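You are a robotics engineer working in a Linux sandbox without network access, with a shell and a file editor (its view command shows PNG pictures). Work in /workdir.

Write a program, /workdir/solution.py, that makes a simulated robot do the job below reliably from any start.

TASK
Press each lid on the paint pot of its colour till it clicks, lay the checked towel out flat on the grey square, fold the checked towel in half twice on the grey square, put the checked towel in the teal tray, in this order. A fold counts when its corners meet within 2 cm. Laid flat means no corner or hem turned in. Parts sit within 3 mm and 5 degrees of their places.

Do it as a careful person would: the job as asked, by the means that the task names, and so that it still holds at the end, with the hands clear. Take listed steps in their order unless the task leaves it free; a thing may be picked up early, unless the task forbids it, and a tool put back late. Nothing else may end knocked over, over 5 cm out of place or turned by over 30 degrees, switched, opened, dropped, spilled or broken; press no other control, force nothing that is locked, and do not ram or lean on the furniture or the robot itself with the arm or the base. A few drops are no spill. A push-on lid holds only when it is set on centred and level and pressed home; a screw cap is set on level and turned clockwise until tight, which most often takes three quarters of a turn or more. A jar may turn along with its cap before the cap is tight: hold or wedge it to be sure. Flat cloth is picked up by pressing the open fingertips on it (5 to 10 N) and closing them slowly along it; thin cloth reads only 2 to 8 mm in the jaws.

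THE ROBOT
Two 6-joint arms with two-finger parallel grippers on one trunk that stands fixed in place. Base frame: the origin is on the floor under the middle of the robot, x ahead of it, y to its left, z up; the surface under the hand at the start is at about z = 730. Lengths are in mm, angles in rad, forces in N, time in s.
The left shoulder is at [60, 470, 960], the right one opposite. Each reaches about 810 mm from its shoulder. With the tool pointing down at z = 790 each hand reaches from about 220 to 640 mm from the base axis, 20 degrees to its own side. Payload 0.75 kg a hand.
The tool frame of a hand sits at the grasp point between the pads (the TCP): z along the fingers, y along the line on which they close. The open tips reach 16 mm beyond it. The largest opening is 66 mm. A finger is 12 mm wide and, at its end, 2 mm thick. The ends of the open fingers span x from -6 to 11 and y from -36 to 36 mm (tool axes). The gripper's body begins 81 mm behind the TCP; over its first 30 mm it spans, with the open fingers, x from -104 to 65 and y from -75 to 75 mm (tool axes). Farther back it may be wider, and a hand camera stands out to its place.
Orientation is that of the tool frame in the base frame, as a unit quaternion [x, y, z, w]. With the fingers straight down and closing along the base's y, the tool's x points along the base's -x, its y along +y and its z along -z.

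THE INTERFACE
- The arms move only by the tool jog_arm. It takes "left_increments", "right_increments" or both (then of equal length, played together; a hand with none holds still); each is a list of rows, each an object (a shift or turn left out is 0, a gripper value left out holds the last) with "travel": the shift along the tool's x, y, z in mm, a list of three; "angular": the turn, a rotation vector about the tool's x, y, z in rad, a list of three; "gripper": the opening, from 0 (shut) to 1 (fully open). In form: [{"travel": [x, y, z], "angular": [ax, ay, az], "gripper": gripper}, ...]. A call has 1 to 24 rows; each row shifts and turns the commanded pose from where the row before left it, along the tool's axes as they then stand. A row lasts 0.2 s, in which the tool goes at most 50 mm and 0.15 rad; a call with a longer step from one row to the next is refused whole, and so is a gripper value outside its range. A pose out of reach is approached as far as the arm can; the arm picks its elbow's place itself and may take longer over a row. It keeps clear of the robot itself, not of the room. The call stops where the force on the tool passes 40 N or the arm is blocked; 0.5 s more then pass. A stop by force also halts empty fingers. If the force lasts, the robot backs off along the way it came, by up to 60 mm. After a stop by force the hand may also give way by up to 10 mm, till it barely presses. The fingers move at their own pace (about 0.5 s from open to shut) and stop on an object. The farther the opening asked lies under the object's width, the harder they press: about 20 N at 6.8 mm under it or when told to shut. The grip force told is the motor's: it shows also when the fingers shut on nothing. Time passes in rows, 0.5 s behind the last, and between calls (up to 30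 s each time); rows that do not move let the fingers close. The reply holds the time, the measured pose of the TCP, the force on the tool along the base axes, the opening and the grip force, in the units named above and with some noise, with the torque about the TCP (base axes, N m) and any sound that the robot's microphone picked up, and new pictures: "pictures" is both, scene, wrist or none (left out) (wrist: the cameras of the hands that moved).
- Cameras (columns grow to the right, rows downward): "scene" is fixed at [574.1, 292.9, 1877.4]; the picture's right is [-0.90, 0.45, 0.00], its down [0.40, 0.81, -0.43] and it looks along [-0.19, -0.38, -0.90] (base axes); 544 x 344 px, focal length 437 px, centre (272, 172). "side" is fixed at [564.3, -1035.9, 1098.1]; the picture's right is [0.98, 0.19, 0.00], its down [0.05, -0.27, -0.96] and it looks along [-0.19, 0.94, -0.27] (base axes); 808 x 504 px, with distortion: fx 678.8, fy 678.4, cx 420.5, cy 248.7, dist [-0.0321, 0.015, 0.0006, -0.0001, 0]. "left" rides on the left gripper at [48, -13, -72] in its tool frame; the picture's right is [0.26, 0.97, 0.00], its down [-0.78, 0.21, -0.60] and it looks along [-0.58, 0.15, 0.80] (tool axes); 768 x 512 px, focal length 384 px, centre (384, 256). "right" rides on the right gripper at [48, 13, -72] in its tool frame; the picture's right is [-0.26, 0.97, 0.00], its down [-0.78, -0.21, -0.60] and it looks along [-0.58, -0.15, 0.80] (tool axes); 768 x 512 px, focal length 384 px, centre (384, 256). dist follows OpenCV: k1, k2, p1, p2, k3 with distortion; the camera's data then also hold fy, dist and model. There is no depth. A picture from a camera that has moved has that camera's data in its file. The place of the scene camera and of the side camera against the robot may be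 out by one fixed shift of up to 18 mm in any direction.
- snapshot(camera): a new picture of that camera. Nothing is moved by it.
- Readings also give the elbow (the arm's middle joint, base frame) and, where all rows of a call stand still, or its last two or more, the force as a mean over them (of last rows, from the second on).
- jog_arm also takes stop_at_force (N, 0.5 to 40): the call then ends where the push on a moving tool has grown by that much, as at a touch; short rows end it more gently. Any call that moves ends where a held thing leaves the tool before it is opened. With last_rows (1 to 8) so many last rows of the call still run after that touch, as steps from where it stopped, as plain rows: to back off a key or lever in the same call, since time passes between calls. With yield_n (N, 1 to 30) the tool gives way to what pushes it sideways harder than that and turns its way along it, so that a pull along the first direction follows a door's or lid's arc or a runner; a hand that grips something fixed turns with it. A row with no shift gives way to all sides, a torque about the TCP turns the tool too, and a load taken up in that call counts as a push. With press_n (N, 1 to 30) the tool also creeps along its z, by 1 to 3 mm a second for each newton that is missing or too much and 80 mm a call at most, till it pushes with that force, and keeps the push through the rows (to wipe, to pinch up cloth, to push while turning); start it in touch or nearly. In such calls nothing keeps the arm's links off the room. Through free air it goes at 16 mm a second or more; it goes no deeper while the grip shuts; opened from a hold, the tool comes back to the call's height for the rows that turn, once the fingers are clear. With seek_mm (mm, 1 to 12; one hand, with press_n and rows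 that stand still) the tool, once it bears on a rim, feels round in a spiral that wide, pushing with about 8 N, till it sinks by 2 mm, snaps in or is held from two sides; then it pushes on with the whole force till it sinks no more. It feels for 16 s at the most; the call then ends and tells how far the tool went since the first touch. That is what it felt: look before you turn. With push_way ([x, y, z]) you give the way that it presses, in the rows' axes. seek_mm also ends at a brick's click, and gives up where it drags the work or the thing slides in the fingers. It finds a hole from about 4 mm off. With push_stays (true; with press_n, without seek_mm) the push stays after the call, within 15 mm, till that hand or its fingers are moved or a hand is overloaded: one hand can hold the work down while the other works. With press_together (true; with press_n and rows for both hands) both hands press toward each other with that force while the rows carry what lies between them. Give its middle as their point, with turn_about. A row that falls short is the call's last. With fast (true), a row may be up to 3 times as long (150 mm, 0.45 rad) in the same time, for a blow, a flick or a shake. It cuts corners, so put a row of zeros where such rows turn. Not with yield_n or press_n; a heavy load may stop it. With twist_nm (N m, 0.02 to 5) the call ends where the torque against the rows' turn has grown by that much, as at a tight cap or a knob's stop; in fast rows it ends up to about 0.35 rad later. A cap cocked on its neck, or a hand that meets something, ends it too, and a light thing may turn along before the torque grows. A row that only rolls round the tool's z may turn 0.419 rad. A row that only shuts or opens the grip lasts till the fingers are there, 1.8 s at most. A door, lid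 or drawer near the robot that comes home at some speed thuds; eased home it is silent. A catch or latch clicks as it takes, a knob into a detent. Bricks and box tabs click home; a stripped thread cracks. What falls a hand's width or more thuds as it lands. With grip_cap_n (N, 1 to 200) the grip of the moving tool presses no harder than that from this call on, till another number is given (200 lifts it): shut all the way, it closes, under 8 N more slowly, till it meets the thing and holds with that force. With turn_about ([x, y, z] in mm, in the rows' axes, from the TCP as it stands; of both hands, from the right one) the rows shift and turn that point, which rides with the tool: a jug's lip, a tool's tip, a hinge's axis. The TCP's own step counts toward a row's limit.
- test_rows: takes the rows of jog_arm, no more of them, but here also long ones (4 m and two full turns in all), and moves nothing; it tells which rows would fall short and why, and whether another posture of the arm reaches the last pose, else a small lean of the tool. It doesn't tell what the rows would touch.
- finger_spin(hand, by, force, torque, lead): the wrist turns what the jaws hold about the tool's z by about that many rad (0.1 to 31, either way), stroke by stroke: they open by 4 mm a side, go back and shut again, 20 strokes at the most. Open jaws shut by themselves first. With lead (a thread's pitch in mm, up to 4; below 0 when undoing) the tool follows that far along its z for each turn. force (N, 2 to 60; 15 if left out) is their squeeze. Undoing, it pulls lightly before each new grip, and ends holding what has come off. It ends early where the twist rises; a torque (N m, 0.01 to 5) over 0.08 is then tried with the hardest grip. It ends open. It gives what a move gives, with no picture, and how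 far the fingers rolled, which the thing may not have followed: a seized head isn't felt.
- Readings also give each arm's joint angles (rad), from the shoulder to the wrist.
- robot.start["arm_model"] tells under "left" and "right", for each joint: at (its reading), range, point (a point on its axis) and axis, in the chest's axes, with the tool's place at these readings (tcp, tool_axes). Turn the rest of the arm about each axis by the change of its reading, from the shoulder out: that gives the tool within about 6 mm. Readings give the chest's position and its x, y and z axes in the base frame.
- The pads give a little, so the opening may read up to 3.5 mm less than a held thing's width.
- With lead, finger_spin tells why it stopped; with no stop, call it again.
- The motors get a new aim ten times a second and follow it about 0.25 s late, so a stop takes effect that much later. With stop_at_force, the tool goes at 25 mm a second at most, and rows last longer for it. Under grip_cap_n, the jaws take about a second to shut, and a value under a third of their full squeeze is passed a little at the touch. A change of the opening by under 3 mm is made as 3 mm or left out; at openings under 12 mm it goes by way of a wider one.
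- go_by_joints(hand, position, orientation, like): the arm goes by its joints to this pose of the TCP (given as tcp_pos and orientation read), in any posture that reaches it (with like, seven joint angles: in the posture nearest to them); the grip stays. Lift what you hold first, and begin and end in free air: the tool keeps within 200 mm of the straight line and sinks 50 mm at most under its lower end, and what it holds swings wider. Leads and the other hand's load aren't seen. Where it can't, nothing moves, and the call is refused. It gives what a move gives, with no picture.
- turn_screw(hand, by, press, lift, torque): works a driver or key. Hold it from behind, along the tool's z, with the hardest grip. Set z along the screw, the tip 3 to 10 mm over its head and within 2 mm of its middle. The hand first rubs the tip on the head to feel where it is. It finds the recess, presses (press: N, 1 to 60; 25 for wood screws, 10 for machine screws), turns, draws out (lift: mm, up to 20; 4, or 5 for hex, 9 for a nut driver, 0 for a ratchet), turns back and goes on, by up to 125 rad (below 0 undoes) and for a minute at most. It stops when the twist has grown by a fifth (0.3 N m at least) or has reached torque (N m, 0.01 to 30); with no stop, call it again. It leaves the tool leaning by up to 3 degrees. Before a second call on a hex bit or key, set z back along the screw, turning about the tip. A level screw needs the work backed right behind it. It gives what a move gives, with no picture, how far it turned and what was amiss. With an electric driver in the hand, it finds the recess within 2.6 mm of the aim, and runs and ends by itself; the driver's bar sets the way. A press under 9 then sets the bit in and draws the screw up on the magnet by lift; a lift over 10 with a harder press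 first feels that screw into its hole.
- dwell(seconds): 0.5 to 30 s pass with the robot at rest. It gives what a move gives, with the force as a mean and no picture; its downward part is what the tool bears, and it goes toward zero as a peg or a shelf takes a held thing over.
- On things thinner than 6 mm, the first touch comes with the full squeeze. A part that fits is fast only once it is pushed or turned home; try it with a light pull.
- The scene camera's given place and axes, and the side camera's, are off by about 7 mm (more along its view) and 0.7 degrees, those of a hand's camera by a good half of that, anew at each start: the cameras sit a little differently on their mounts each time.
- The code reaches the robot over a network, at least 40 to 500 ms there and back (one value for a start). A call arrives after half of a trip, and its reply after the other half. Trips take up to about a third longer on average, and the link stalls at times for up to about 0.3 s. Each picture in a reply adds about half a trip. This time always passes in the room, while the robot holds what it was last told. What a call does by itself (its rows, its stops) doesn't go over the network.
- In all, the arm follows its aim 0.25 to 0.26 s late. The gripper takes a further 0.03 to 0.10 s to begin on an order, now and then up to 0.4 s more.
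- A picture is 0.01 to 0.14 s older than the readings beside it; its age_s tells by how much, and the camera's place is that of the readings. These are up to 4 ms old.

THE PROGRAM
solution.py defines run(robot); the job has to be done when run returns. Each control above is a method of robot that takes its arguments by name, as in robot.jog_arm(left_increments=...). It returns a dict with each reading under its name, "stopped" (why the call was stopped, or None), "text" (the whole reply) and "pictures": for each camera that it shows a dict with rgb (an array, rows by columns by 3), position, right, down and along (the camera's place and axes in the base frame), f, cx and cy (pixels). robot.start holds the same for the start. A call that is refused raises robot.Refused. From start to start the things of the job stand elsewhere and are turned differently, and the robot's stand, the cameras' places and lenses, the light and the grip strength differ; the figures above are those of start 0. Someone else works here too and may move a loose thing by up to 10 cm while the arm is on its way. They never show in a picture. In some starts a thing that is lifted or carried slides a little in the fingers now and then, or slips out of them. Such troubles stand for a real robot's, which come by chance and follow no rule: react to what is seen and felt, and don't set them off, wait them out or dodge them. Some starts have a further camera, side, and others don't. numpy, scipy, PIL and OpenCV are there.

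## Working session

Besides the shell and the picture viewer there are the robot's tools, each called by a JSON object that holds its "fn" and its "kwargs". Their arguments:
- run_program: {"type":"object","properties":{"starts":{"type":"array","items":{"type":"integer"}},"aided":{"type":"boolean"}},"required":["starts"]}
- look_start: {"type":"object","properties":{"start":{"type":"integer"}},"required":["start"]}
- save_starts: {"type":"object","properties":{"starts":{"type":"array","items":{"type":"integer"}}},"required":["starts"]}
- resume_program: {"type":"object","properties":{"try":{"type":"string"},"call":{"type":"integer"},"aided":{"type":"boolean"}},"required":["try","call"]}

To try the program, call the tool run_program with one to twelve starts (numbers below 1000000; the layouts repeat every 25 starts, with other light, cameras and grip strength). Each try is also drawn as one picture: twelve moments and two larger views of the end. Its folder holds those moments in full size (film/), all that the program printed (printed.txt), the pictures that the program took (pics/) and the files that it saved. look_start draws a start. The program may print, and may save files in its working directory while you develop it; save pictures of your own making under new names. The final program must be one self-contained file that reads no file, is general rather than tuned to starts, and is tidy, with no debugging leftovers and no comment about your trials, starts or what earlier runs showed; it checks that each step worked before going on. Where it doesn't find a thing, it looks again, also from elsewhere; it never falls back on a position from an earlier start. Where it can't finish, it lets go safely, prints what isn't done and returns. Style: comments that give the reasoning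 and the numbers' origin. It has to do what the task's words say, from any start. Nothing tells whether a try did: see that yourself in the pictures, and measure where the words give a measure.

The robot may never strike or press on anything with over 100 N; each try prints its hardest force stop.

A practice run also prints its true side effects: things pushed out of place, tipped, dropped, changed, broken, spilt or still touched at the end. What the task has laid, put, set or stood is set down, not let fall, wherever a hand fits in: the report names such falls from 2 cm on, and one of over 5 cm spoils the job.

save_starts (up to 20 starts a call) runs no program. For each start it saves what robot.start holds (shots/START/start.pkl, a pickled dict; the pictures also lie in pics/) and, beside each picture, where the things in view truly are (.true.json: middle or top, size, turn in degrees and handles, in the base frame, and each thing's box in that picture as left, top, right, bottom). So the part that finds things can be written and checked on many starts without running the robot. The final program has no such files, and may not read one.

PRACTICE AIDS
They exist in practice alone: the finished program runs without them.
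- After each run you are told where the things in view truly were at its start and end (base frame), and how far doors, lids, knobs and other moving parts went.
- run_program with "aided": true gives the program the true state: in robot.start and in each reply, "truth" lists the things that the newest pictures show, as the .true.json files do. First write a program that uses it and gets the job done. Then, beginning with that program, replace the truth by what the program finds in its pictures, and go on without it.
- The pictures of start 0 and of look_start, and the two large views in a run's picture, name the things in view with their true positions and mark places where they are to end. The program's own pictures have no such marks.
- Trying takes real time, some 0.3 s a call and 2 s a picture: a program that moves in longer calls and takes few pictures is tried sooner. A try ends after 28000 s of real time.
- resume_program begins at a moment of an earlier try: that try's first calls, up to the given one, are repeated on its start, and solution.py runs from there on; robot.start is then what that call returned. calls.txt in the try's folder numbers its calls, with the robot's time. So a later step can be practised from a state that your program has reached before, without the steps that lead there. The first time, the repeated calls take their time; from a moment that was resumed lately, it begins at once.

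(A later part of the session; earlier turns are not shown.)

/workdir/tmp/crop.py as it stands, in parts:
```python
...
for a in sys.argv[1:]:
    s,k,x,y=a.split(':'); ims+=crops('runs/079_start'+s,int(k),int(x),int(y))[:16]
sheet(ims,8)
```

View /workdir/tmp/m.png

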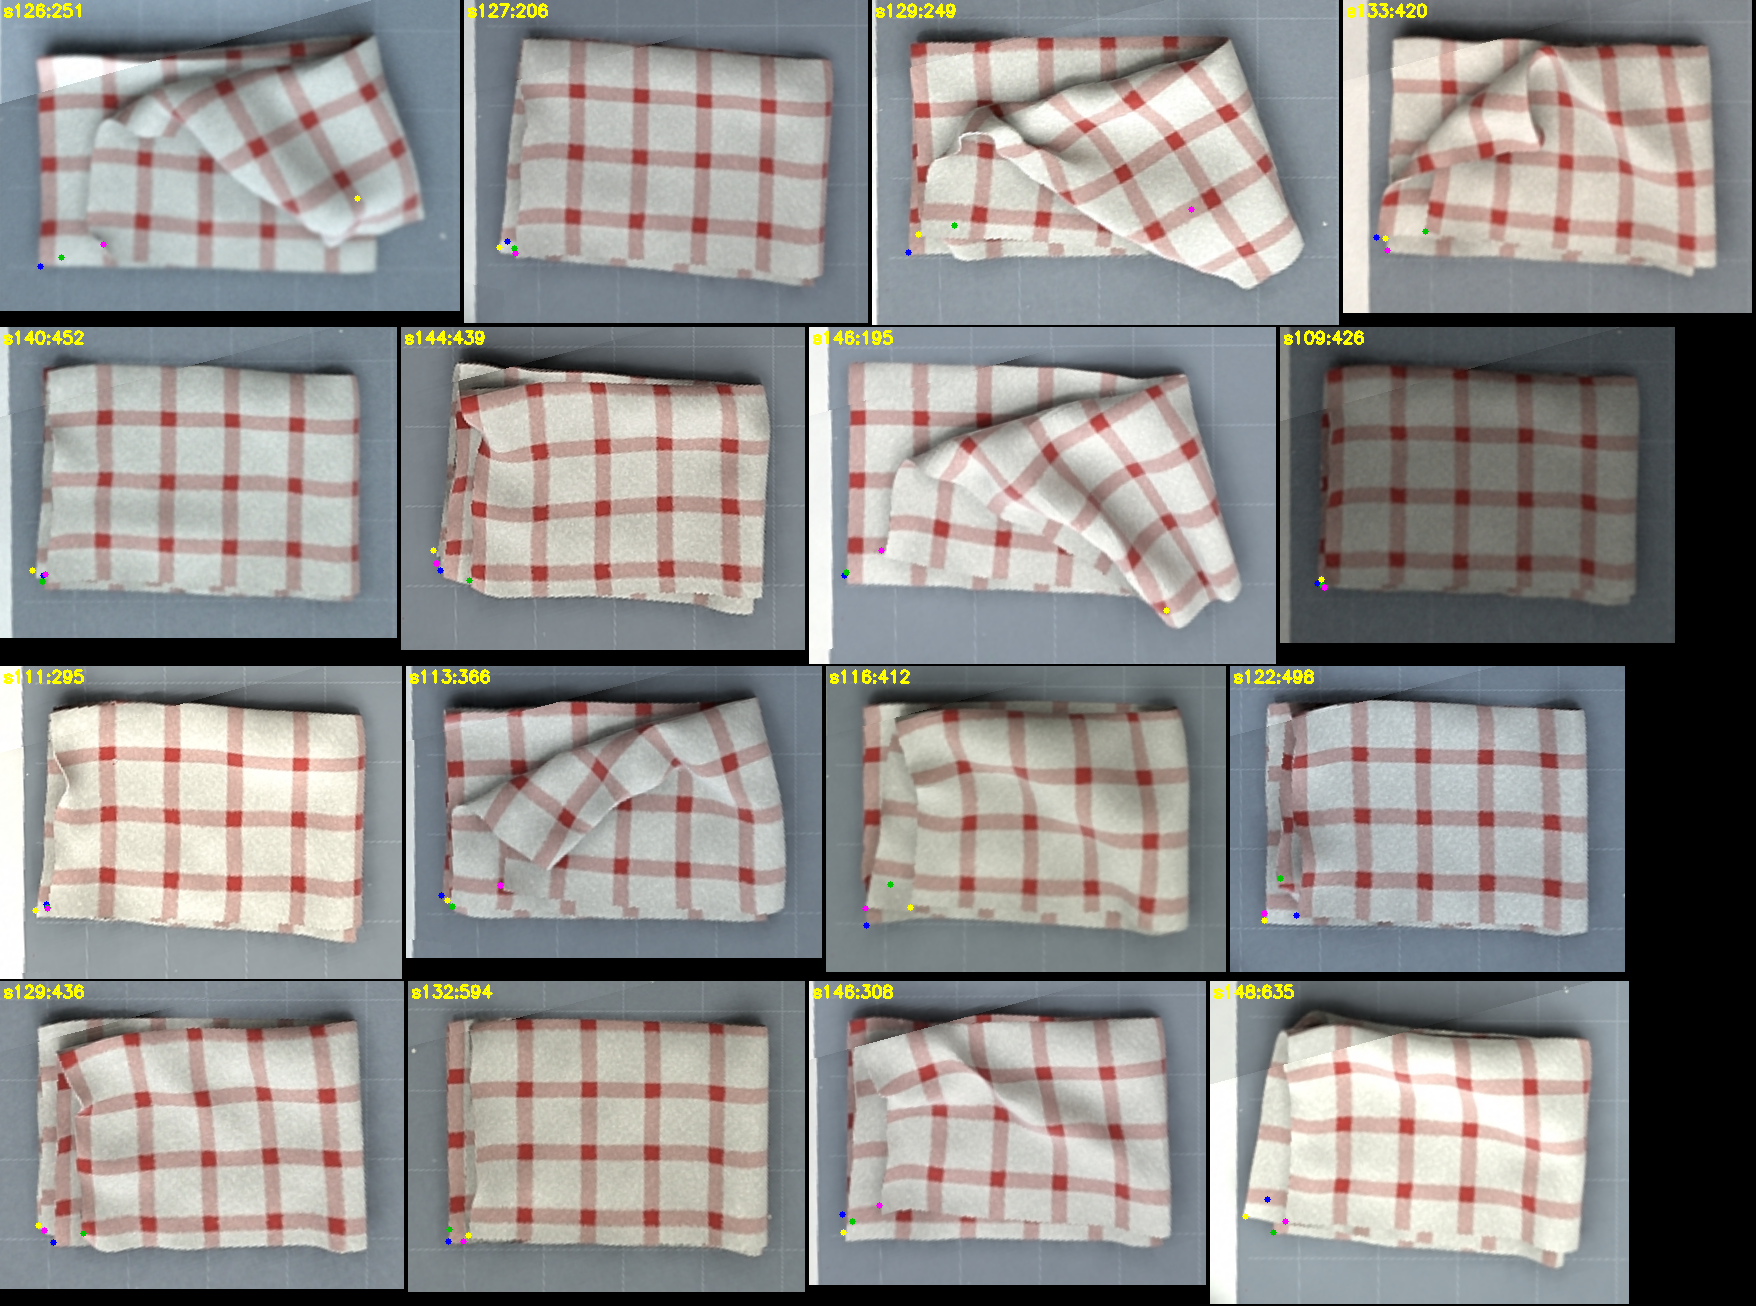

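```bash
cd /workdir; for f in e41 e42 e43 e44 e45; do echo "--- $f"; cat dev/$f.py; done; for r in 071 072 073 076 077 078; do d=$(ls -d runs/${r}*); echo "== $d"; head -3 $d/calls.txt | cut -c1-200; grep -E "PINCH|PAIRS|EXP|TOWEL" $d/log.txt | sed 's/ edges.*//; s/, /,/g' | cut -c1-130 | head -30; done
```

```text
--- e41
def pics(T,note):
    T.rig.jog({T.left:[{}],T.right:[{}]},pictures='wrist'); say('PICS',note,_N[0]); truth_towel(T.rig,note)
def hem_take(T,o,near):
    hems=[h for h in o.hems() if (h[1].point[1]>h[2].point[1])==near]; _,first,second=max(hems,key=lambda h:h[0])
    left,right=(first,second) if near else (second,first); way=bearing(left.point-right.point)
    T.park(T.right); return T.take(T.left,left,way+180) and T.take(T.right,right,way)
def lay(T,o,near,back=20,high=40,drag=50,force=8):
    rig=T.rig; L,R=T.left,T.right
    hem_take(T,o,near); ways={R:90,L:-90}; y=T.margin()+40; out=-1 if near else 1
    T.lift(120); T.carry(ways,[(170,y+15,300)],min(T.gap()-10,290)); gap=T.stretch()
    if near: start,end=T.in_reach(R,380,y,260,(-1,0),58)[0],max(60,268-rig.corner[0])
    else: start,end=-10,max(240,T.in_reach(R,280,y,0,(-1,0),40)[0])
    down=end-(25+drag)*out; over=down+back*out
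    T.carry(ways,[(start,y,260),(start+0.42*(over-start),y,205),(over,y,high)],gap,20)
    T.carry(ways,[(down,y,8)],gap,10); truth_towel(rig,'down')
    rig.jog({a:[{}]*4 for a in (L,R)},press_n=force)
    rig.jog({a:T.stroke(a,vec(25*out,0),[12,25,38,50])+[{}] for a in (L,R)},press_n=force,grip_cap_n=200); pics(T,'opened')
    rig.jog({a:T.stroke(a,vec(drag*out,s),[None]*6)+[{}] for a,s in ((L,6),(R,-6))},press_n=force-2); pics(T,'dragged')
    T.withdraw(); o=T.find((150,230)); T.lies_as(o,FLAT); return o
def run(robot):
    rig=resumed(robot); T=Towel(rig); L,R=rig.left,rig.right; T.find_tray()
    o=T.find((150,230)); o=lay(T,o,True); o=lay(T,o,False)
--- e42
def run(robot):
    rig=resumed(robot); T=Towel(rig); L,R=rig.left,rig.right; T.find_tray()
    o=T.outline(L,T.spot(170,220),0,470,2)
    hem_take(T,o,True); ways={R:90,L:-90}; y=T.margin()+40
    T.lift(120); T.carry(ways,[(170,y+15,300)],min(T.gap()-10,290)); gap=T.stretch()+7
    start=T.in_reach(R,380,y,245,(-1,0),58)[0]; over=48
    T.carry(ways,[(start,y,245),(start-75,y,205),(over,y,34)],gap,20); corners(rig,'over')
    T.carry(ways,[(over+16,y,8)],gap,10); pics(T,'down')
    for arm,s in ((L,4),(R,-4)):
        rig.press(arm,[{}]*3,7); rig.press(arm,T.stroke(arm,vec(-25,s),[12,25,38,50,None])+[{}],7,push_stays=True,grip_cap_n=200)
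    pics(T,'opened'); T.withdraw(); T.park(R)
    o=T.outline(L,T.spot(150,220),0,470,1); C=corners(rig,'free')[:,:2]
    C=C[C[:,0].argsort()]; drag1(T,L,C[2:].mean(0)-(22,0),vec(90,0)); C=corners(rig,'far drag')[:,:2]
    o=T.outline(L,T.spot(220,220),0,470,1)
    C=C[C[:,0].argsort()]; drag1(T,L,C[:2].mean(0)+(10,0),vec(-70,0)); C=corners(rig,'near drag')[:,:2]
    o=T.outline(L,T.spot(170,220),0,470,1); T.lies_as(o,FLAT)
--- e43
def run(robot):
    rig=resumed(robot); tw=Towel(rig); arm=rig.right
    rig.truth={t['name']:t for t in robot.snapshot(camera='scene')['truth']}
    def corners():
        C=truth_towel(rig)[:,:2]; C=C[C[:,1].argsort()]; r=C[:2]; return r[r[:,0].argsort()],C[2:].mean(0)
    for force,roll in((8,0),(14,0),(8,1.5),(14,1.5),(8,-1.5),(14,-1.5),(20,0),(8,3),(8,-3)):
        r,l=corners(); way=unit(l-r.mean(0)); point=r.mean(0)+35*way; a=across(way)
        axes=rig.best_axes(arm,at(point,TABLE),[(abs(lean)+2*abs(t),tool(bearing(way)+t,lean)) for lean in range(-48,49,3) for t in range(-24,25,8)])
        axes=turn(at(way,0)*np.radians(roll))@axes
        tw.touch(arm,point,axes,JAWS,force); p0=arm.tip[:2]; r0=np.degrees(np.arcsin(arm.pose()[1][2,1]))
        rig.press(arm,[{"gripper":0.0},{},{}],force,grip_cap_n=SQUEEZE); p=arm.tip[:2]
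        r2,_=corners()
        print('F',force,'roll',roll,'%.1f'%r0,'w',arm.width,'tip-aim %.1f %.1f'%((p0-point)@-a,(p-point)@-a),'corner shifts',(r2-r)@-a,'asym %.0f'%(2*(p-r2.mean(0))@-a),flush=True)
        tw.twist[arm]=0; tw.smooth_down({arm:-6*way})
--- e44
def run(robot):
    rig=resumed(robot); tw=Towel(rig)
    rig.truth={t['name']:t for t in robot.snapshot(camera='scene')['truth']}
    tw.find_tray(); tw.moved=True
    o=tw.find((150,230)); right,left=max(o.checks.whole_hems(),key=lambda h:tw.is_near(*h)); way=unit(left.point-right.point)
    if tw.take(tw.left,left,-way) and tw.take(tw.right,right,way): tw.lay_by_hem(True)
    tw.let_go(); truth_towel(rig,'step0')
    global ROUNDS; ROUNDS=6; n=[0]; sp=tw.spread; f1=tw.fold_lengthwise
    def spread(o):
        if n[0] or not tw.has_shape(o,FLAT) and not o.checks.diagonals(): raise Unfinished('stop')
        sp(o)
    def fold(o): n[0]=1; f1(o)
    tw.spread=spread; tw.fold_lengthwise=fold
    try: tw.run(); print('done')
    except Unfinished as e: print(e)
    truth_towel(rig,'step3')
HALF,QUARTER,STORED=Shape(TOWEL/(2,1),20,25,28,25),Shape(TOWEL/2,20,25,28,25),Shape(TOWEL/2,60,60,60,60)
--- e45
def run(robot):
    rig=resumed(robot); tw=Towel(rig)
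    rig.truth={t['name']:t for t in robot.snapshot(camera='scene')['truth']}
    tw.moved=True
    global ROUNDS; ROUNDS=6
    def spread(o): raise Unfinished('stop')
    tw.spread=spread; fd=tw.find; tw.find=lambda where=(150,230): fd(where)
    try: tw.run(); print('done')
    except Unfinished as e: print(e)
    truth_towel(rig,'step3')
HALF,QUARTER,STORED=Shape(TOWEL/(2,1),20,25,28,25),Shape(TOWEL/2,20,25,28,25),Shape(TOWEL/2,60,60,60,60)
== runs/071_start3
1 3.5 s jog_arm
2 4.3 s jog_arm
3 7.5 s jog_arm
PINCH left [ 65.9 375. ] twist 0 2.4 16.5
PINCH right [67.2 57.1] twist 0 2.4 14.3
#26 TOWEL pinched [[50,27,1],[279,19,1],[289,414,1],[56,408,3]] 0.89 763.0
#35 TOWEL hung [[152,26,275],[174,22,85],[164,410,72],[149,418,284]] 0.07 1046.0
#40 TOWEL low [[57,27,28],[262,30,1],[266,419,1],[57,420,28]] 0.76 790.0
#43 TOWEL down [[66,33,1],[262,30,1],[265,419,1],[74,421,1]] 0.74 756.0
#49 TOWEL opened [[72,32,1],[262,30,1],[266,419,1],[78,422,1]] 0.74 755.0
#52 TOWEL lifted [[71,32,1],[262,30,1],[266,419,1],[71,420,1]] 0.74 756.0
== runs/072_start3
1 3.5 s jog_arm
2 4.3 s jog_arm
3 7.5 s jog_arm
PINCH left [ 64.9 375.4] twist 0 2.4 17.0
PINCH right [66.7 55.9] twist 0 2.4 16.1
#36 TOWEL down [[112,35,1],[274,34,1],[267,429,1],[120,413,21]] 0.61 760.0
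#40 TOWEL opened [[106,45,1],[272,51,1],[225,441,1],[80,409,17]] 0.6 763.0
#43 TOWEL dragged [[71,43,1],[236,59,1],[170,446,1],[28,408,17]] 0.6 763.0
PINCH left [151.7 404.5] twist 0 2.4 16.2
PINCH right [191.   92.1] twist -30 2.4 16.8
#80 TOWEL down [[73,11,6],[213,37,17],[226,408,13],[53,391,15]] 0.61 758.0
#84 TOWEL opened [[70,23,6],[224,35,9],[271,409,12],[103,415,14]] 0.65 758.0
#87 TOWEL dragged [[70,34,6],[232,34,10],[287,412,12],[120,423,13]] 0.68 758.0
== runs/073_start3
1 3.5 s jog_arm
2 4.3 s jog_arm
3 7.5 s jog_arm
PINCH left [ 63.4 376.4] twist 0 2.4 16.2
PINCH right [64.9 52.4] twist 0 2.4 17.0
#31 TOWEL over [[38,31,19],[266,35,1],[268,426,1],[36,428,22]] 0.85 780.0
#34 TOWEL down [[40,34,1],[265,35,1],[267,427,1],[46,426,1]] 0.82 756.0
#40 TOWEL opened [[11,30,1],[265,35,1],[266,427,1],[7,421,3]] 0.96 751.0
#45 TOWEL free [[4,27,3],[265,35,1],[266,427,1],[4,422,2]] 0.97 747.0
#52 TOWEL far drag [[89,34,6],[354,38,1],[352,430,1],[82,418,2]] 0.99 739.0
#61 TOWEL near drag [[28,24,4],[294,31,1],[291,419,1],[25,415,2]] 0.99 741.0
== runs/076_start103
1 3.3 s jog_arm
2 4.1 s jog_arm
3 7.1 s jog_arm
#1 TOWEL  [[24,22,5],[290,38,1],[283,433,1],[9,410,1]] 0.98 739.0
#7 TOWEL  [[62,14,2],[271,35,1],[284,430,1],[7,405,2]] 0.92 747.0
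#11 TOWEL  [[24,24,3],[291,37,1],[283,430,1],[8,406,1]] 0.98 740.0
#17 TOWEL  [[61,14,2],[273,35,1],[283,430,1],[8,406,1]] 0.93 747.0
#21 TOWEL  [[27,22,3],[290,34,1],[283,428,1],[8,406,1]] 0.98 741.0
#27 TOWEL  [[53,13,2],[275,32,1],[284,428,1],[8,405,1]] 0.94 747.0
#31 TOWEL  [[33,19,3],[297,35,1],[284,428,1],[8,405,1]] 0.98 739.0
#37 TOWEL  [[61,11,2],[283,34,1],[283,428,1],[8,402,1]] 0.94 747.0
#41 TOWEL  [[37,14,3],[304,33,1],[283,425,1],[10,399,1]] 0.98 739.0
#47 TOWEL  [[77,4,3],[287,29,1],[284,424,1],[8,393,1]] 0.91 747.0
#51 TOWEL  [[38,13,4],[299,31,1],[283,423,1],[9,393,1]] 0.97 740.0
#57 TOWEL  [[82,3,2],[288,30,1],[282,424,1],[7,390,1]] 0.92 748.0
#61 TOWEL  [[42,10,3],[299,30,1],[282,423,1],[8,390,1]] 0.96 742.0
#67 TOWEL  [[81,3,2],[290,31,1],[282,424,1],[8,390,1]] 0.93 749.0
#71 TOWEL  [[43,9,4],[300,28,1],[282,423,1],[8,390,1]] 0.97 743.0
#77 TOWEL  [[61,-1,3],[269,19,1],[284,412,1],[9,386,1]] 0.92 752.0
#81 TOWEL  [[50,-1,4],[301,20,1],[283,412,1],[11,383,1]] 0.96 743.0
#87 TOWEL  [[88,-9,3],[277,18,1],[282,413,1],[8,376,1]] 0.9 753.0
== runs/077_start103
1 3.3 s jog_arm
2 4.1 s jog_arm
3 7.1 s jog_arm
PINCH left [ 49.5 384.4] twist 0 2.3 17.7
PINCH right [59.8 55.5] twist 0 2.3 17.2
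#32 TOWEL hem [[129,17,276],[140,32,82],[152,416,75],[122,411,281]] 0.08 1043.0
#38 TOWEL laid [[-23,8,-68],[180,12,1],[184,403,1],[-15,393,-68]] 0.77 740.0
#48 TOWEL step0 [[12,31,4],[279,31,1],[286,424,1],[11,409,7]] 0.98 740.0
#64 TOWEL pinched [[12,31,3],[283,35,1],[266,430,1],[37,420,10]] 0.95 748.0
PINCH left [151.8 384.6] twist 0 2.3 17.6
#73 TOWEL pinched [[58,18,1],[224,36,1],[269,422,1],[37,410,11]] 0.81 765.0
PINCH right [149.7  68.9] twist 0 3.1 17.4
#76 TOWEL hanging [[138,20,36],[158,29,43],[152,417,17],[136,410,16]] 0.14 883.0
#83 TOWEL step1 [[103,-8,4],[98,1,7],[178,385,14],[175,379,8]] 0.45 824.0
PAIRS step1 [11,9,393,391,400,384]
#89 TOWEL step3 [[106,-6,7],[100,0,9],[178,385,14],[175,379,8]] 0.5 756.0
PAIRS step3 [9,9,391,391,397,385]
== runs/078_start103
1 3.3 s jog_arm
2 4.1 s jog_arm
3 7.1 s jog_arm
#13 TOWEL pinched [[47,12,5],[275,29,1],[285,424,1],[9,402,1]] 0.93 752.0
#16 TOWEL standing [[38,15,5],[284,33,1],[285,424,1],[9,402,1]] 0.95 748.0
#23 TOWEL pinched [[34,18,5],[288,36,1],[263,431,1],[30,410,1]] 0.91 748.0
PINCH left [148.3 391.5] twist 0 2.5 17.3
#32 TOWEL grabbed [[45,16,4],[282,37,1],[261,431,1],[29,410,1]] 0.88 762.0
PINCH right [165.3  63.1] twist 0 2.2 16.7
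#35 TOWEL hanging [[162,23,7],[167,31,12],[156,424,24],[131,413,21]] 0.13 887.0
#43 TOWEL step1 [[172,18,4],[174,25,3],[173,419,10],[169,411,6]] 0.5 747.0
PAIRS step1 [7,9,392,393,400,385]
PINCH left [123.3 378.1] twist 90 5.0 18.1
#62 TOWEL hooked [[172,18,2],[175,24,1],[175,25,9],[172,41,19]] 0.25 751.0
#69 TOWEL step2 [[179,19,2],[181,26,1],[181,27,8],[180,42,14]] 0.25 751.0
PAIRS step2 [7,16,25,7,10,20]
PINCH right [149.3 -17.6] twist -90 5.0 15.4
#96 TOWEL step3 [[169,-44,8],[175,-42,7],[174,-41,9],[170,-33,16]] 0.26 751.0
PAIRS step3 [6,11,13,2,5,13]
PINCH right [149.2 -25.9] twist -90 12.4 14.8
#116 TOWEL pinched3 [[164,-34,14],[169,-34,22],[172,-28,36],[166,-31,38]] 0.24 772.0
#124 TOWEL released [[449,-236,9],[444,-256,7],[448,-255,16],[446,-245,27]] 0.26 763.0
#134 TOWEL step3 [[449,-236,5],[447,-258,5],[450,-256,7],[449,-244,15]] 0.26 759.0
PAIRS step3 [22,14,12,4,20,17]
#139 TOWEL step3 [[449,-236,5],[447,-258,5],[450,-256,7],[449,-244,15]] 0.26 759.0
PAIRS step3 [22,14,12,4,20,17]
```

```bash
cd /workdir && for s in 146 113 109 132; do echo == $s; grep -E "fold_across|pinch_edge|caught" runs/080_start$s/log.txt | head -14 | cut -c1-170; done
```

```text
== 146
#117 draw_out/take/caught l t=239/402 [323.7 -89.9 747.4] roll 0.2 lean 20 F [-1  4 -1] w 4.3 15.3 
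#139 draw_out/take/caught l t=278/538 [413.7 111.6 739. ] roll 0.3 lean 20 F [-1  1 -2] w 3.1 14.2 
#157 show_ears/take/caught r t=314/666 [279.7  62.6 739.6] roll 0.6 lean 6 F [-1 -3 -1] w 2.7 14.5 
#183 take_ear/take/caught l t=356/799 [396.6 280.6 739.9] roll -0.5 lean 1 F [-1  0 -4] w 2.3 14.9 
#259 run/fold_lengthwise/caught l t=485/1106 [423.  377.7 741.2] roll -0.6 lean 1 F [ 3 -1 -3] w 2.7 14.8 
#268 run/fold_lengthwise/caught r t=498/1143 [430.4  50.  750.7] roll 0.4 lean 27 F [ 5  6 -3] w 2.3 14.2 
#285 fold_across/pinch_edge/touch l t=528/1213 [394.4 367.4 746.4] roll -5.2 lean 5 F [ 1 -1  2] w 53.8 0.0 
#286 fold_across/pinch_edge/touch l t=529/1214 [393.3 367.1 736.8] roll -4.8 lean 5 F [-3  2  2] w 53.8 0.1 
#287 pinch_edge/touch/press l t=531/1216 [394.6 367.1 730.6] roll -4.6 lean 5 F [-12   4  26] w 54.2 1.3 
#288 fold_across/pinch_edge/press l t=534/1226 [398.5 343.  730.4] roll -5.0 lean 5 F [-4  3  9] w 2.3 23.7 
#289 fold_across/pinch_edge/press l t=535/1231 [399.  342.  730.2] roll -5.0 lean 5 F [-6  3 12] w 2.7 14.3 
#290 fold_across/pinch_edge/caught l t=536/1235 [395.8 342.6 740.6] roll -4.5 lean 5 F [ 0  1 -4] w 2.7 14.3 
#291 fold_across/carry/shift l t=538/1241 [393.  296.4 810.4] roll -0.1 lean 0 F [ 0  0 -3] w 2.7 14.3 
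#292 fold_across/carry/shift l t=540/1252 [396.4 184.9 868.3] roll 0.2 lean 0 F [-4  4 -1] w 2.7 14.5 
== 113
#145 draw_out/take/caught l t=292/535 [276.1 -47.6 748.7] roll -0.6 lean 6 F [ 0 -1 -1] w 5.5 15.2 
#167 draw_out/take/caught l t=333/680 [345.7 179.8 747.9] roll 0.4 lean 0 F [ 0  1 -2] w 3.3 16.5 
#184 show_ears/take/caught r t=368/807 [320.1  82.3 748.9] roll -0.1 lean 14 F [-2 -3 -1] w 3.3 15.8 
#210 take_ear/take/caught l t=414/983 [343.  341.6 745.5] roll -0.3 lean 0 F [ 0  0 -3] w 2.4 16.4 
#315 run/fold_lengthwise/caught l t=603/1421 [378.  406.9 743.1] roll -0.4 lean 0 F [ 0 -1 -3] w 2.2 15.3 
#324 run/fold_lengthwise/caught r t=618/1470 [387.7  82.6 756.5] roll -0.4 lean 27 F [ 4  6 -2] w 2.2 15.9 
#343 fold_across/pinch_edge/touch l t=655/1554 [345.9 416.3 745.7] roll -5.1 lean 5 F [ 1 -1  1] w 53.9 0.1 
#344 fold_across/pinch_edge/touch l t=656/1556 [348.6 416.2 736.1] roll -5.0 lean 5 F [-3  1  2] w 53.9 0.0 
#345 pinch_edge/touch/press l t=658/1559 [349.7 415.9 732.2] roll -5.1 lean 5 F [-12   5  25] w 54.3 0.8 
#346 fold_across/pinch_edge/press l t=661/1573 [350.9 392.1 732.4] roll -5.1 lean 5 F [-6  4 12] w 5.9 11.3 
#347 fold_across/pinch_edge/press l t=662/1579 [351.4 391.5 732.4] roll -5.1 lean 5 F [-3  1 11] w 2.4 15.7 
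#348 fold_across/pinch_edge/caught l t=663/1583 [350.6 392.4 744.7] roll -4.7 lean 5 F [ 0  0 -2] w 2.4 15.2 
#349 fold_across/carry/shift l t=665/1589 [348.3 346.5 809.9] roll -0.1 lean 1 F [ 0  2 -3] w 2.4 14.9 
#350 fold_across/carry/shift l t=667/1597 [349.6 236.4 868.1] roll 0.5 lean 1 F [-2  3  0] w 2.4 15.4 
== 109
#169 draw_out/take/caught r t=330/587 [ 328.  -156.7  750.6] roll 0.3 lean 0 F [ 3  3 -3] w 4.2 17.7 
#188 draw_out/take/caught l t=369/707 [311.6 -19.5 744.8] roll -0.9 lean 1 F [ 1  0 -3] w 5.8 15.5 
#210 draw_out/take/caught l t=416/838 [339.6 216.8 742.8] roll 0.5 lean 1 F [ 1  0 -2] w 3.2 33.1 
#228 show_ears/take/caught r t=457/1003 [321.7 134.5 739.3] roll 0.2 lean 27 F [-3 -6  1] w 2.4 17.2 
#254 draw_out/take/caught l t=505/1112 [325.2  -5.5 739.9] roll 0.5 lean 1 F [ 2 -5 -3] w 8.0 14.2 
#272 show_ears/take/caught r t=544/1243 [308.7  65.8 738.6] roll 0.7 lean 13 F [-4 -5 -1] w 0.0 24.5 
#280 show_ears/take/caught r t=559/1297 [304.4  71.7 736.5] roll 0.6 lean 20 F [-1 -1 -2] w 2.4 14.0 
#306 take_ear/take/caught r t=606/1457 [356.7  94.7 741.1] roll 0.0 lean 27 F [-1 -2 -2] w 2.2 16.3 
#378 run/fold_lengthwise/caught l t=752/1789 [429.3 306.9 744.7] roll -0.2 lean 0 F [ 0  0 -2] w 2.2 16.7 
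#386 run/fold_lengthwise/caught r t=767/1845 [392.3 -11.3 738.9] roll 0.2 lean 5 F [-1 -1 -3] w 2.2 17.4 
#403 fold_across/pinch_edge/touch l t=802/1931 [342.8 312.5 744.2] roll -4.8 lean 5 F [-3  2  2] w 53.0 0.1 
#404 fold_across/pinch_edge/touch l t=803/1933 [346.7 309.3 737.4] roll -5.5 lean 6 F [-2  0  1] w 53.0 0.1 
#405 pinch_edge/touch/press l t=805/1935 [347.1 309.3 733.2] roll -5.5 lean 6 F [-10   7  24] w 53.6 1.7 
#406 fold_across/pinch_edge/press l t=808/1947 [346.1 284.7 731.9] roll -5.4 lean 5 F [-3  3  5] w 5.0 16.6 
== 132
#35 draw_out/take/caught l t=82/161 [ 364.1 -127.2  740. ] roll -0.2 lean 27 F [-5  9  2] w 4.9 16.3 
#139 draw_out/take/caught l t=269/559 [399.3 164.3 739.1] roll 0.5 lean 1 F [-1  0 -2] w 4.6 17.8 
#157 show_ears/take/caught r t=305/760 [287.3 120.2 739.8] roll -0.2 lean 20 F [-1 -4 -1] w 3.0 17.0 
#182 draw_out/take/caught l t=350/875 [345.4  30.9 737.6] roll -0.3 lean 0 F [ 0  0 -2] w 1.5 17.4 
#207 draw_out/take/caught l t=399/1028 [306.3 157.2 740.8] roll -0.1 lean 13 F [-1  1 -3] w 3.0 17.5 
#225 show_ears/take/caught r t=438/1183 [375.5 128.5 741. ] roll 0.4 lean 26 F [-2 -5  0] w 2.7 17.8 
#250 draw_out/take/caught l t=478/1284 [298.7   8.  740.1] roll 1.1 lean 1 F [-1  0 -3] w 3.8 16.9 
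#267 show_ears/take/caught r t=512/1471 [342.6 134.9 737.3] roll 0.2 lean 26 F [-4 -8  2] w 3.0 16.6 
#292 draw_out/take/caught l t=551/1582 [327.    2.2 734.2] roll 1.0 lean 1 F [-2  1 -3] w 3.0 17.3 
#309 show_ears/take/caught r t=585/1709 [318.2  49.  740.4] roll -0.1 lean 6 F [ 0 -2 -2] w 2.7 16.7 
#334 take_ear/take/caught l t=626/1893 [393.1 333.5 740.8] roll -0.7 lean 1 F [-1  0 -3] w 2.3 17.0 
#410 take_hem/take/caught l t=757/2198 [286.1 338.5 743.6] roll -0.6 lean 1 F [ 0 -1 -2] w 2.3 17.4 
#418 take_hem/take/caught r t=772/2253 [290.5  23.1 737.3] roll 0.4 lean 1 F [-1 -1 -3] w 2.7 16.6 
#447 take_hem/take/caught l t=821/2385 [309.3 387.7 743.8] roll -0.3 lean 0 F [ 3 -1 -4] w 2.7 16.5 
```

```bash
cd /workdir && sed -i 's#runs/079_start#runs/080_start#' tmp/crop.py && python3 tmp/crop.py 116:1:150:245 116:1:255:385 122:1:380:500 106:3:200:310 129:1:300:440 && for s in 116 122 106 129 110 132; do echo == $s; grep -E "TOWEL" runs/080_start$s/log.txt | sed 's/ edges.*//; s/, /,/g; s/TOWEL //' | awk '{printf "%s %s %s; ",$1,$2,$3} END{print ""}' | python3 -c "
import sys,re
for p in sys.stdin.read().split('; ')[:26]:
    w=p.split()
    if len(w)==3: C=eval(w[2]); print(w[0],w[1][:6],[c[2] for c in C],end=' | ')
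print()"; done
```

```text
== 116
#120 drawn [44, 9, 9, 5] | #123 step0 [9, 4, 10, 5] | #143 drawn [6, 1, 28, 1] | #169 ears [2, 15, 15, 7] | #186 hem [83, 295, 301, 91] | #192 laid [1, 35, -87, 1] | #205 step0 [1, 16, 6, 1] | #222 pinche [1, 16, 5, 1] | #230 pinche [1, 16, 2, 1] | #233 hangin [23, 26, 17, 19] | #241 step1 [5, 1, 1, 1] | #270 hem [291, 92, 77, 283] | #275 laid [1, 14, 3, 1] | #281 step0 [1, 13, 2, 1] | #311 hem [80, 300, 290, 73] | #317 laid [3, 45, -77, 1] | #330 step0 [2, 15, 2, 1] | #347 step0 [1, 12, 2, 1] | #362 pinche [2, 12, 2, 1] | #370 pinche [3, 12, 3, 1] | #373 hangin [22, 26, 15, 14] | #381 step1 [9, 1, 1, 1] | #401 hooked [9, 1, 15, 16] | #408 step2 [9, 1, 9, 16] | #427 drawn [26, 1, 6, 1] | #430 step0 [26, 1, 7, 1] | 
== 122
#119 drawn [41, 1, 1, 4] | #122 step0 [8, 1, 1, 4] | #141 drawn [1, 1, 2, 28] | #169 ears [2, 4, 1, 12] | #172 step0 [2, 4, 1, 9] | #194 drawn [31, 1, 1, 15] | #222 ears [1, 3, 17, 4] | #238 hem [178, 231, 318, 85] | #244 laid [-380, -308, 66, -123] | #252 step0 [1, 1, 30, 1] | #273 drawn [1, 15, 1, 7] | #276 step0 [1, 15, 1, 7] | #295 drawn [1, 11, 1, 11] | #316 step0 [1, 17, 1, 6] | #336 drawn [13, 9, 1, 1] | #371 ears [3, 10, 7, 9] | #386 hem [281, 84, 87, 309] | #392 laid [-73, 19, 1, 58] | #404 step0 [3, 18, 1, 2] | #424 step0 [3, 19, 1, 1] | #438 pinche [3, 21, 1, 2] | #441 standi [3, 20, 1, 2] | #448 pinche [5, 18, 1, 2] | #457 grabbe [5, 19, 1, 2] | #460 hangin [16, 29, 14, 13] | #468 step1 [1, 20, 1, 1] | 
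== 106
#127 step0 [8, 1, 1, 1] | #147 drawn [54, 1, 1, 1] | #150 step0 [4, 1, 1, 1] | #170 drawn [1, 1, 45, 2] | #198 ears [4, 6, 25, 5] | #212 hem [75, 287, 309, 94] | #218 laid [5, 28, -65, 1] | #231 step0 [6, 7, 4, 1] | #246 step0 [6, 7, 4, 1] | #259 step0 [6, 7, 4, 1] | #272 step0 [6, 7, 3, 1] | #285 pinche [5, 6, 3, 1] | #293 pinche [5, 6, 1, 1] | #296 hangin [18, 17, 42, 31] | #304 step1 [5, 1, 1, 1] | #334 hem [299, 87, 271, 273] | #339 laid [4, 5, 1, 1] | #345 step0 [1, 5, 1, 1] | #375 drawn [2, 10, 14, 11] | #407 ears [10, 1, 1, 8] | #423 ears [8, 1, 26, 9] | #426 step0 [8, 1, 27, 12] | #448 drawn [20, 21, 5, 12] | #451 step0 [21, 1, 5, 12] | #471 drawn [3, 7, 7, 30] | #492 step0 [4, 18, 2, 12] | 
== 129
#122 drawn [68, 10, 1, 1] | #125 step0 [15, 1, 1, 1] | #145 drawn [1, 1, 8, 1] | #166 step0 [7, 1, 1, 5] | #186 drawn [20, 1, 1, 4] | #213 step0 [3, 1, 1, 15] | #250 drawn [2, 2, 8, 12] | #255 step0 [2, 2, 18, 13] | #275 drawn [42, 6, 12, 1] | #301 ears [1, 1, 14, 12] | #316 hem [97, 278, 298, 94] | #322 laid [5, -79, 51, 1] | #334 step0 [5, 1, 8, 1] | #354 step0 [5, 1, 8, 1] | #371 step0 [5, 1, 8, 1] | #387 pinche [5, 1, 8, 1] | #395 pinche [5, 1, 5, 1] | #398 hangin [17, 22, 20, 21] | #406 step1 [14, 10, 1, 2] | #425 hooked [9, 10, 1, 2] | #432 step2 [8, 9, 1, 2] | #451 pinche [25, 13, 11, 23] | #459 releas [24, 12, 10, 10] | #469 step3 [11, 11, 5, 5] | #476 step3 [11, 11, 5, 5] | 
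== 110
#129 drawn [65, 1, 5, 1] | #132 step0 [20, 1, 5, 1] | #151 drawn [31, 1, 51, 4] | #173 step0 [1, 1, 1, 3] | #193 drawn [29, 1, 1, 1] | #219 ears [8, 1, 4, 7] | #234 hem [119, 268, 298, 154] | #240 laid [4, -120, 64, 1] | #253 step0 [4, 1, 3, 1] | #268 step0 [4, 1, 1, 1] | #281 step0 [4, 1, 1, 1] | #312 hem [77, 283, 281, 80] | #318 step0 [3, 3, 4, 8] | #332 step0 [2, 3, 3, 8] | #351 step0 [3, 3, 4, 9] | #369 step0 [3, 3, 5, 10] | #391 step0 [3, 3, 6, 9] | #423 hem [281, 78, 76, 281] | #429 laid [-87, 12, 1, 37] | #442 step0 [2, 11, 2, 8] | #463 step0 [2, 12, 1, 8] | #477 pinche [2, 12, 1, 8] | #480 standi [2, 12, 2, 8] | #487 pinche [3, 12, 1, 8] | #496 grabbe [3, 12, 1, 8] | #499 hangin [17, 24, 15, 13] | 
== 132
#42 drawn [54, 4, 1, 1] | #147 drawn [1, 1, 1, 3] | #168 step0 [5, 1, 1, 2] | #189 drawn [1, 4, 5, 5] | #194 step0 [1, 4, 5, 5] | #215 drawn [6, 1, 38, 1] | #237 step0 [1, 1, 9, 1] | #257 drawn [22, 7, 7, 1] | #279 step0 [8, 11, 1, 1] | #299 drawn [1, 11, 33, 10] | #326 ears [9, 12, 2, 13] | #341 hem [319, 102, 77, 293] | #347 laid [67, 1, 1, -73] | #359 step0 [7, 1, 1, 17] | #376 step0 [6, 1, 1, 17] | #393 step0 [6, 1, 1, 17] | #426 hem [286, 95, 74, 291] | #432 step0 [15, 13, 8, 8] | #463 hem [115, 305, 287, 78] | #469 laid [1, 41, -84, 1] | #481 step0 [1, 11, 4, 1] | #497 step0 [1, 11, 4, 1] | #518 step0 [1, 11, 4, 1] | #534 pinche [1, 11, 4, 1] | #537 standi [1, 11, 4, 1] | #544 pinche [1, 11, 4, 1] | 
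```

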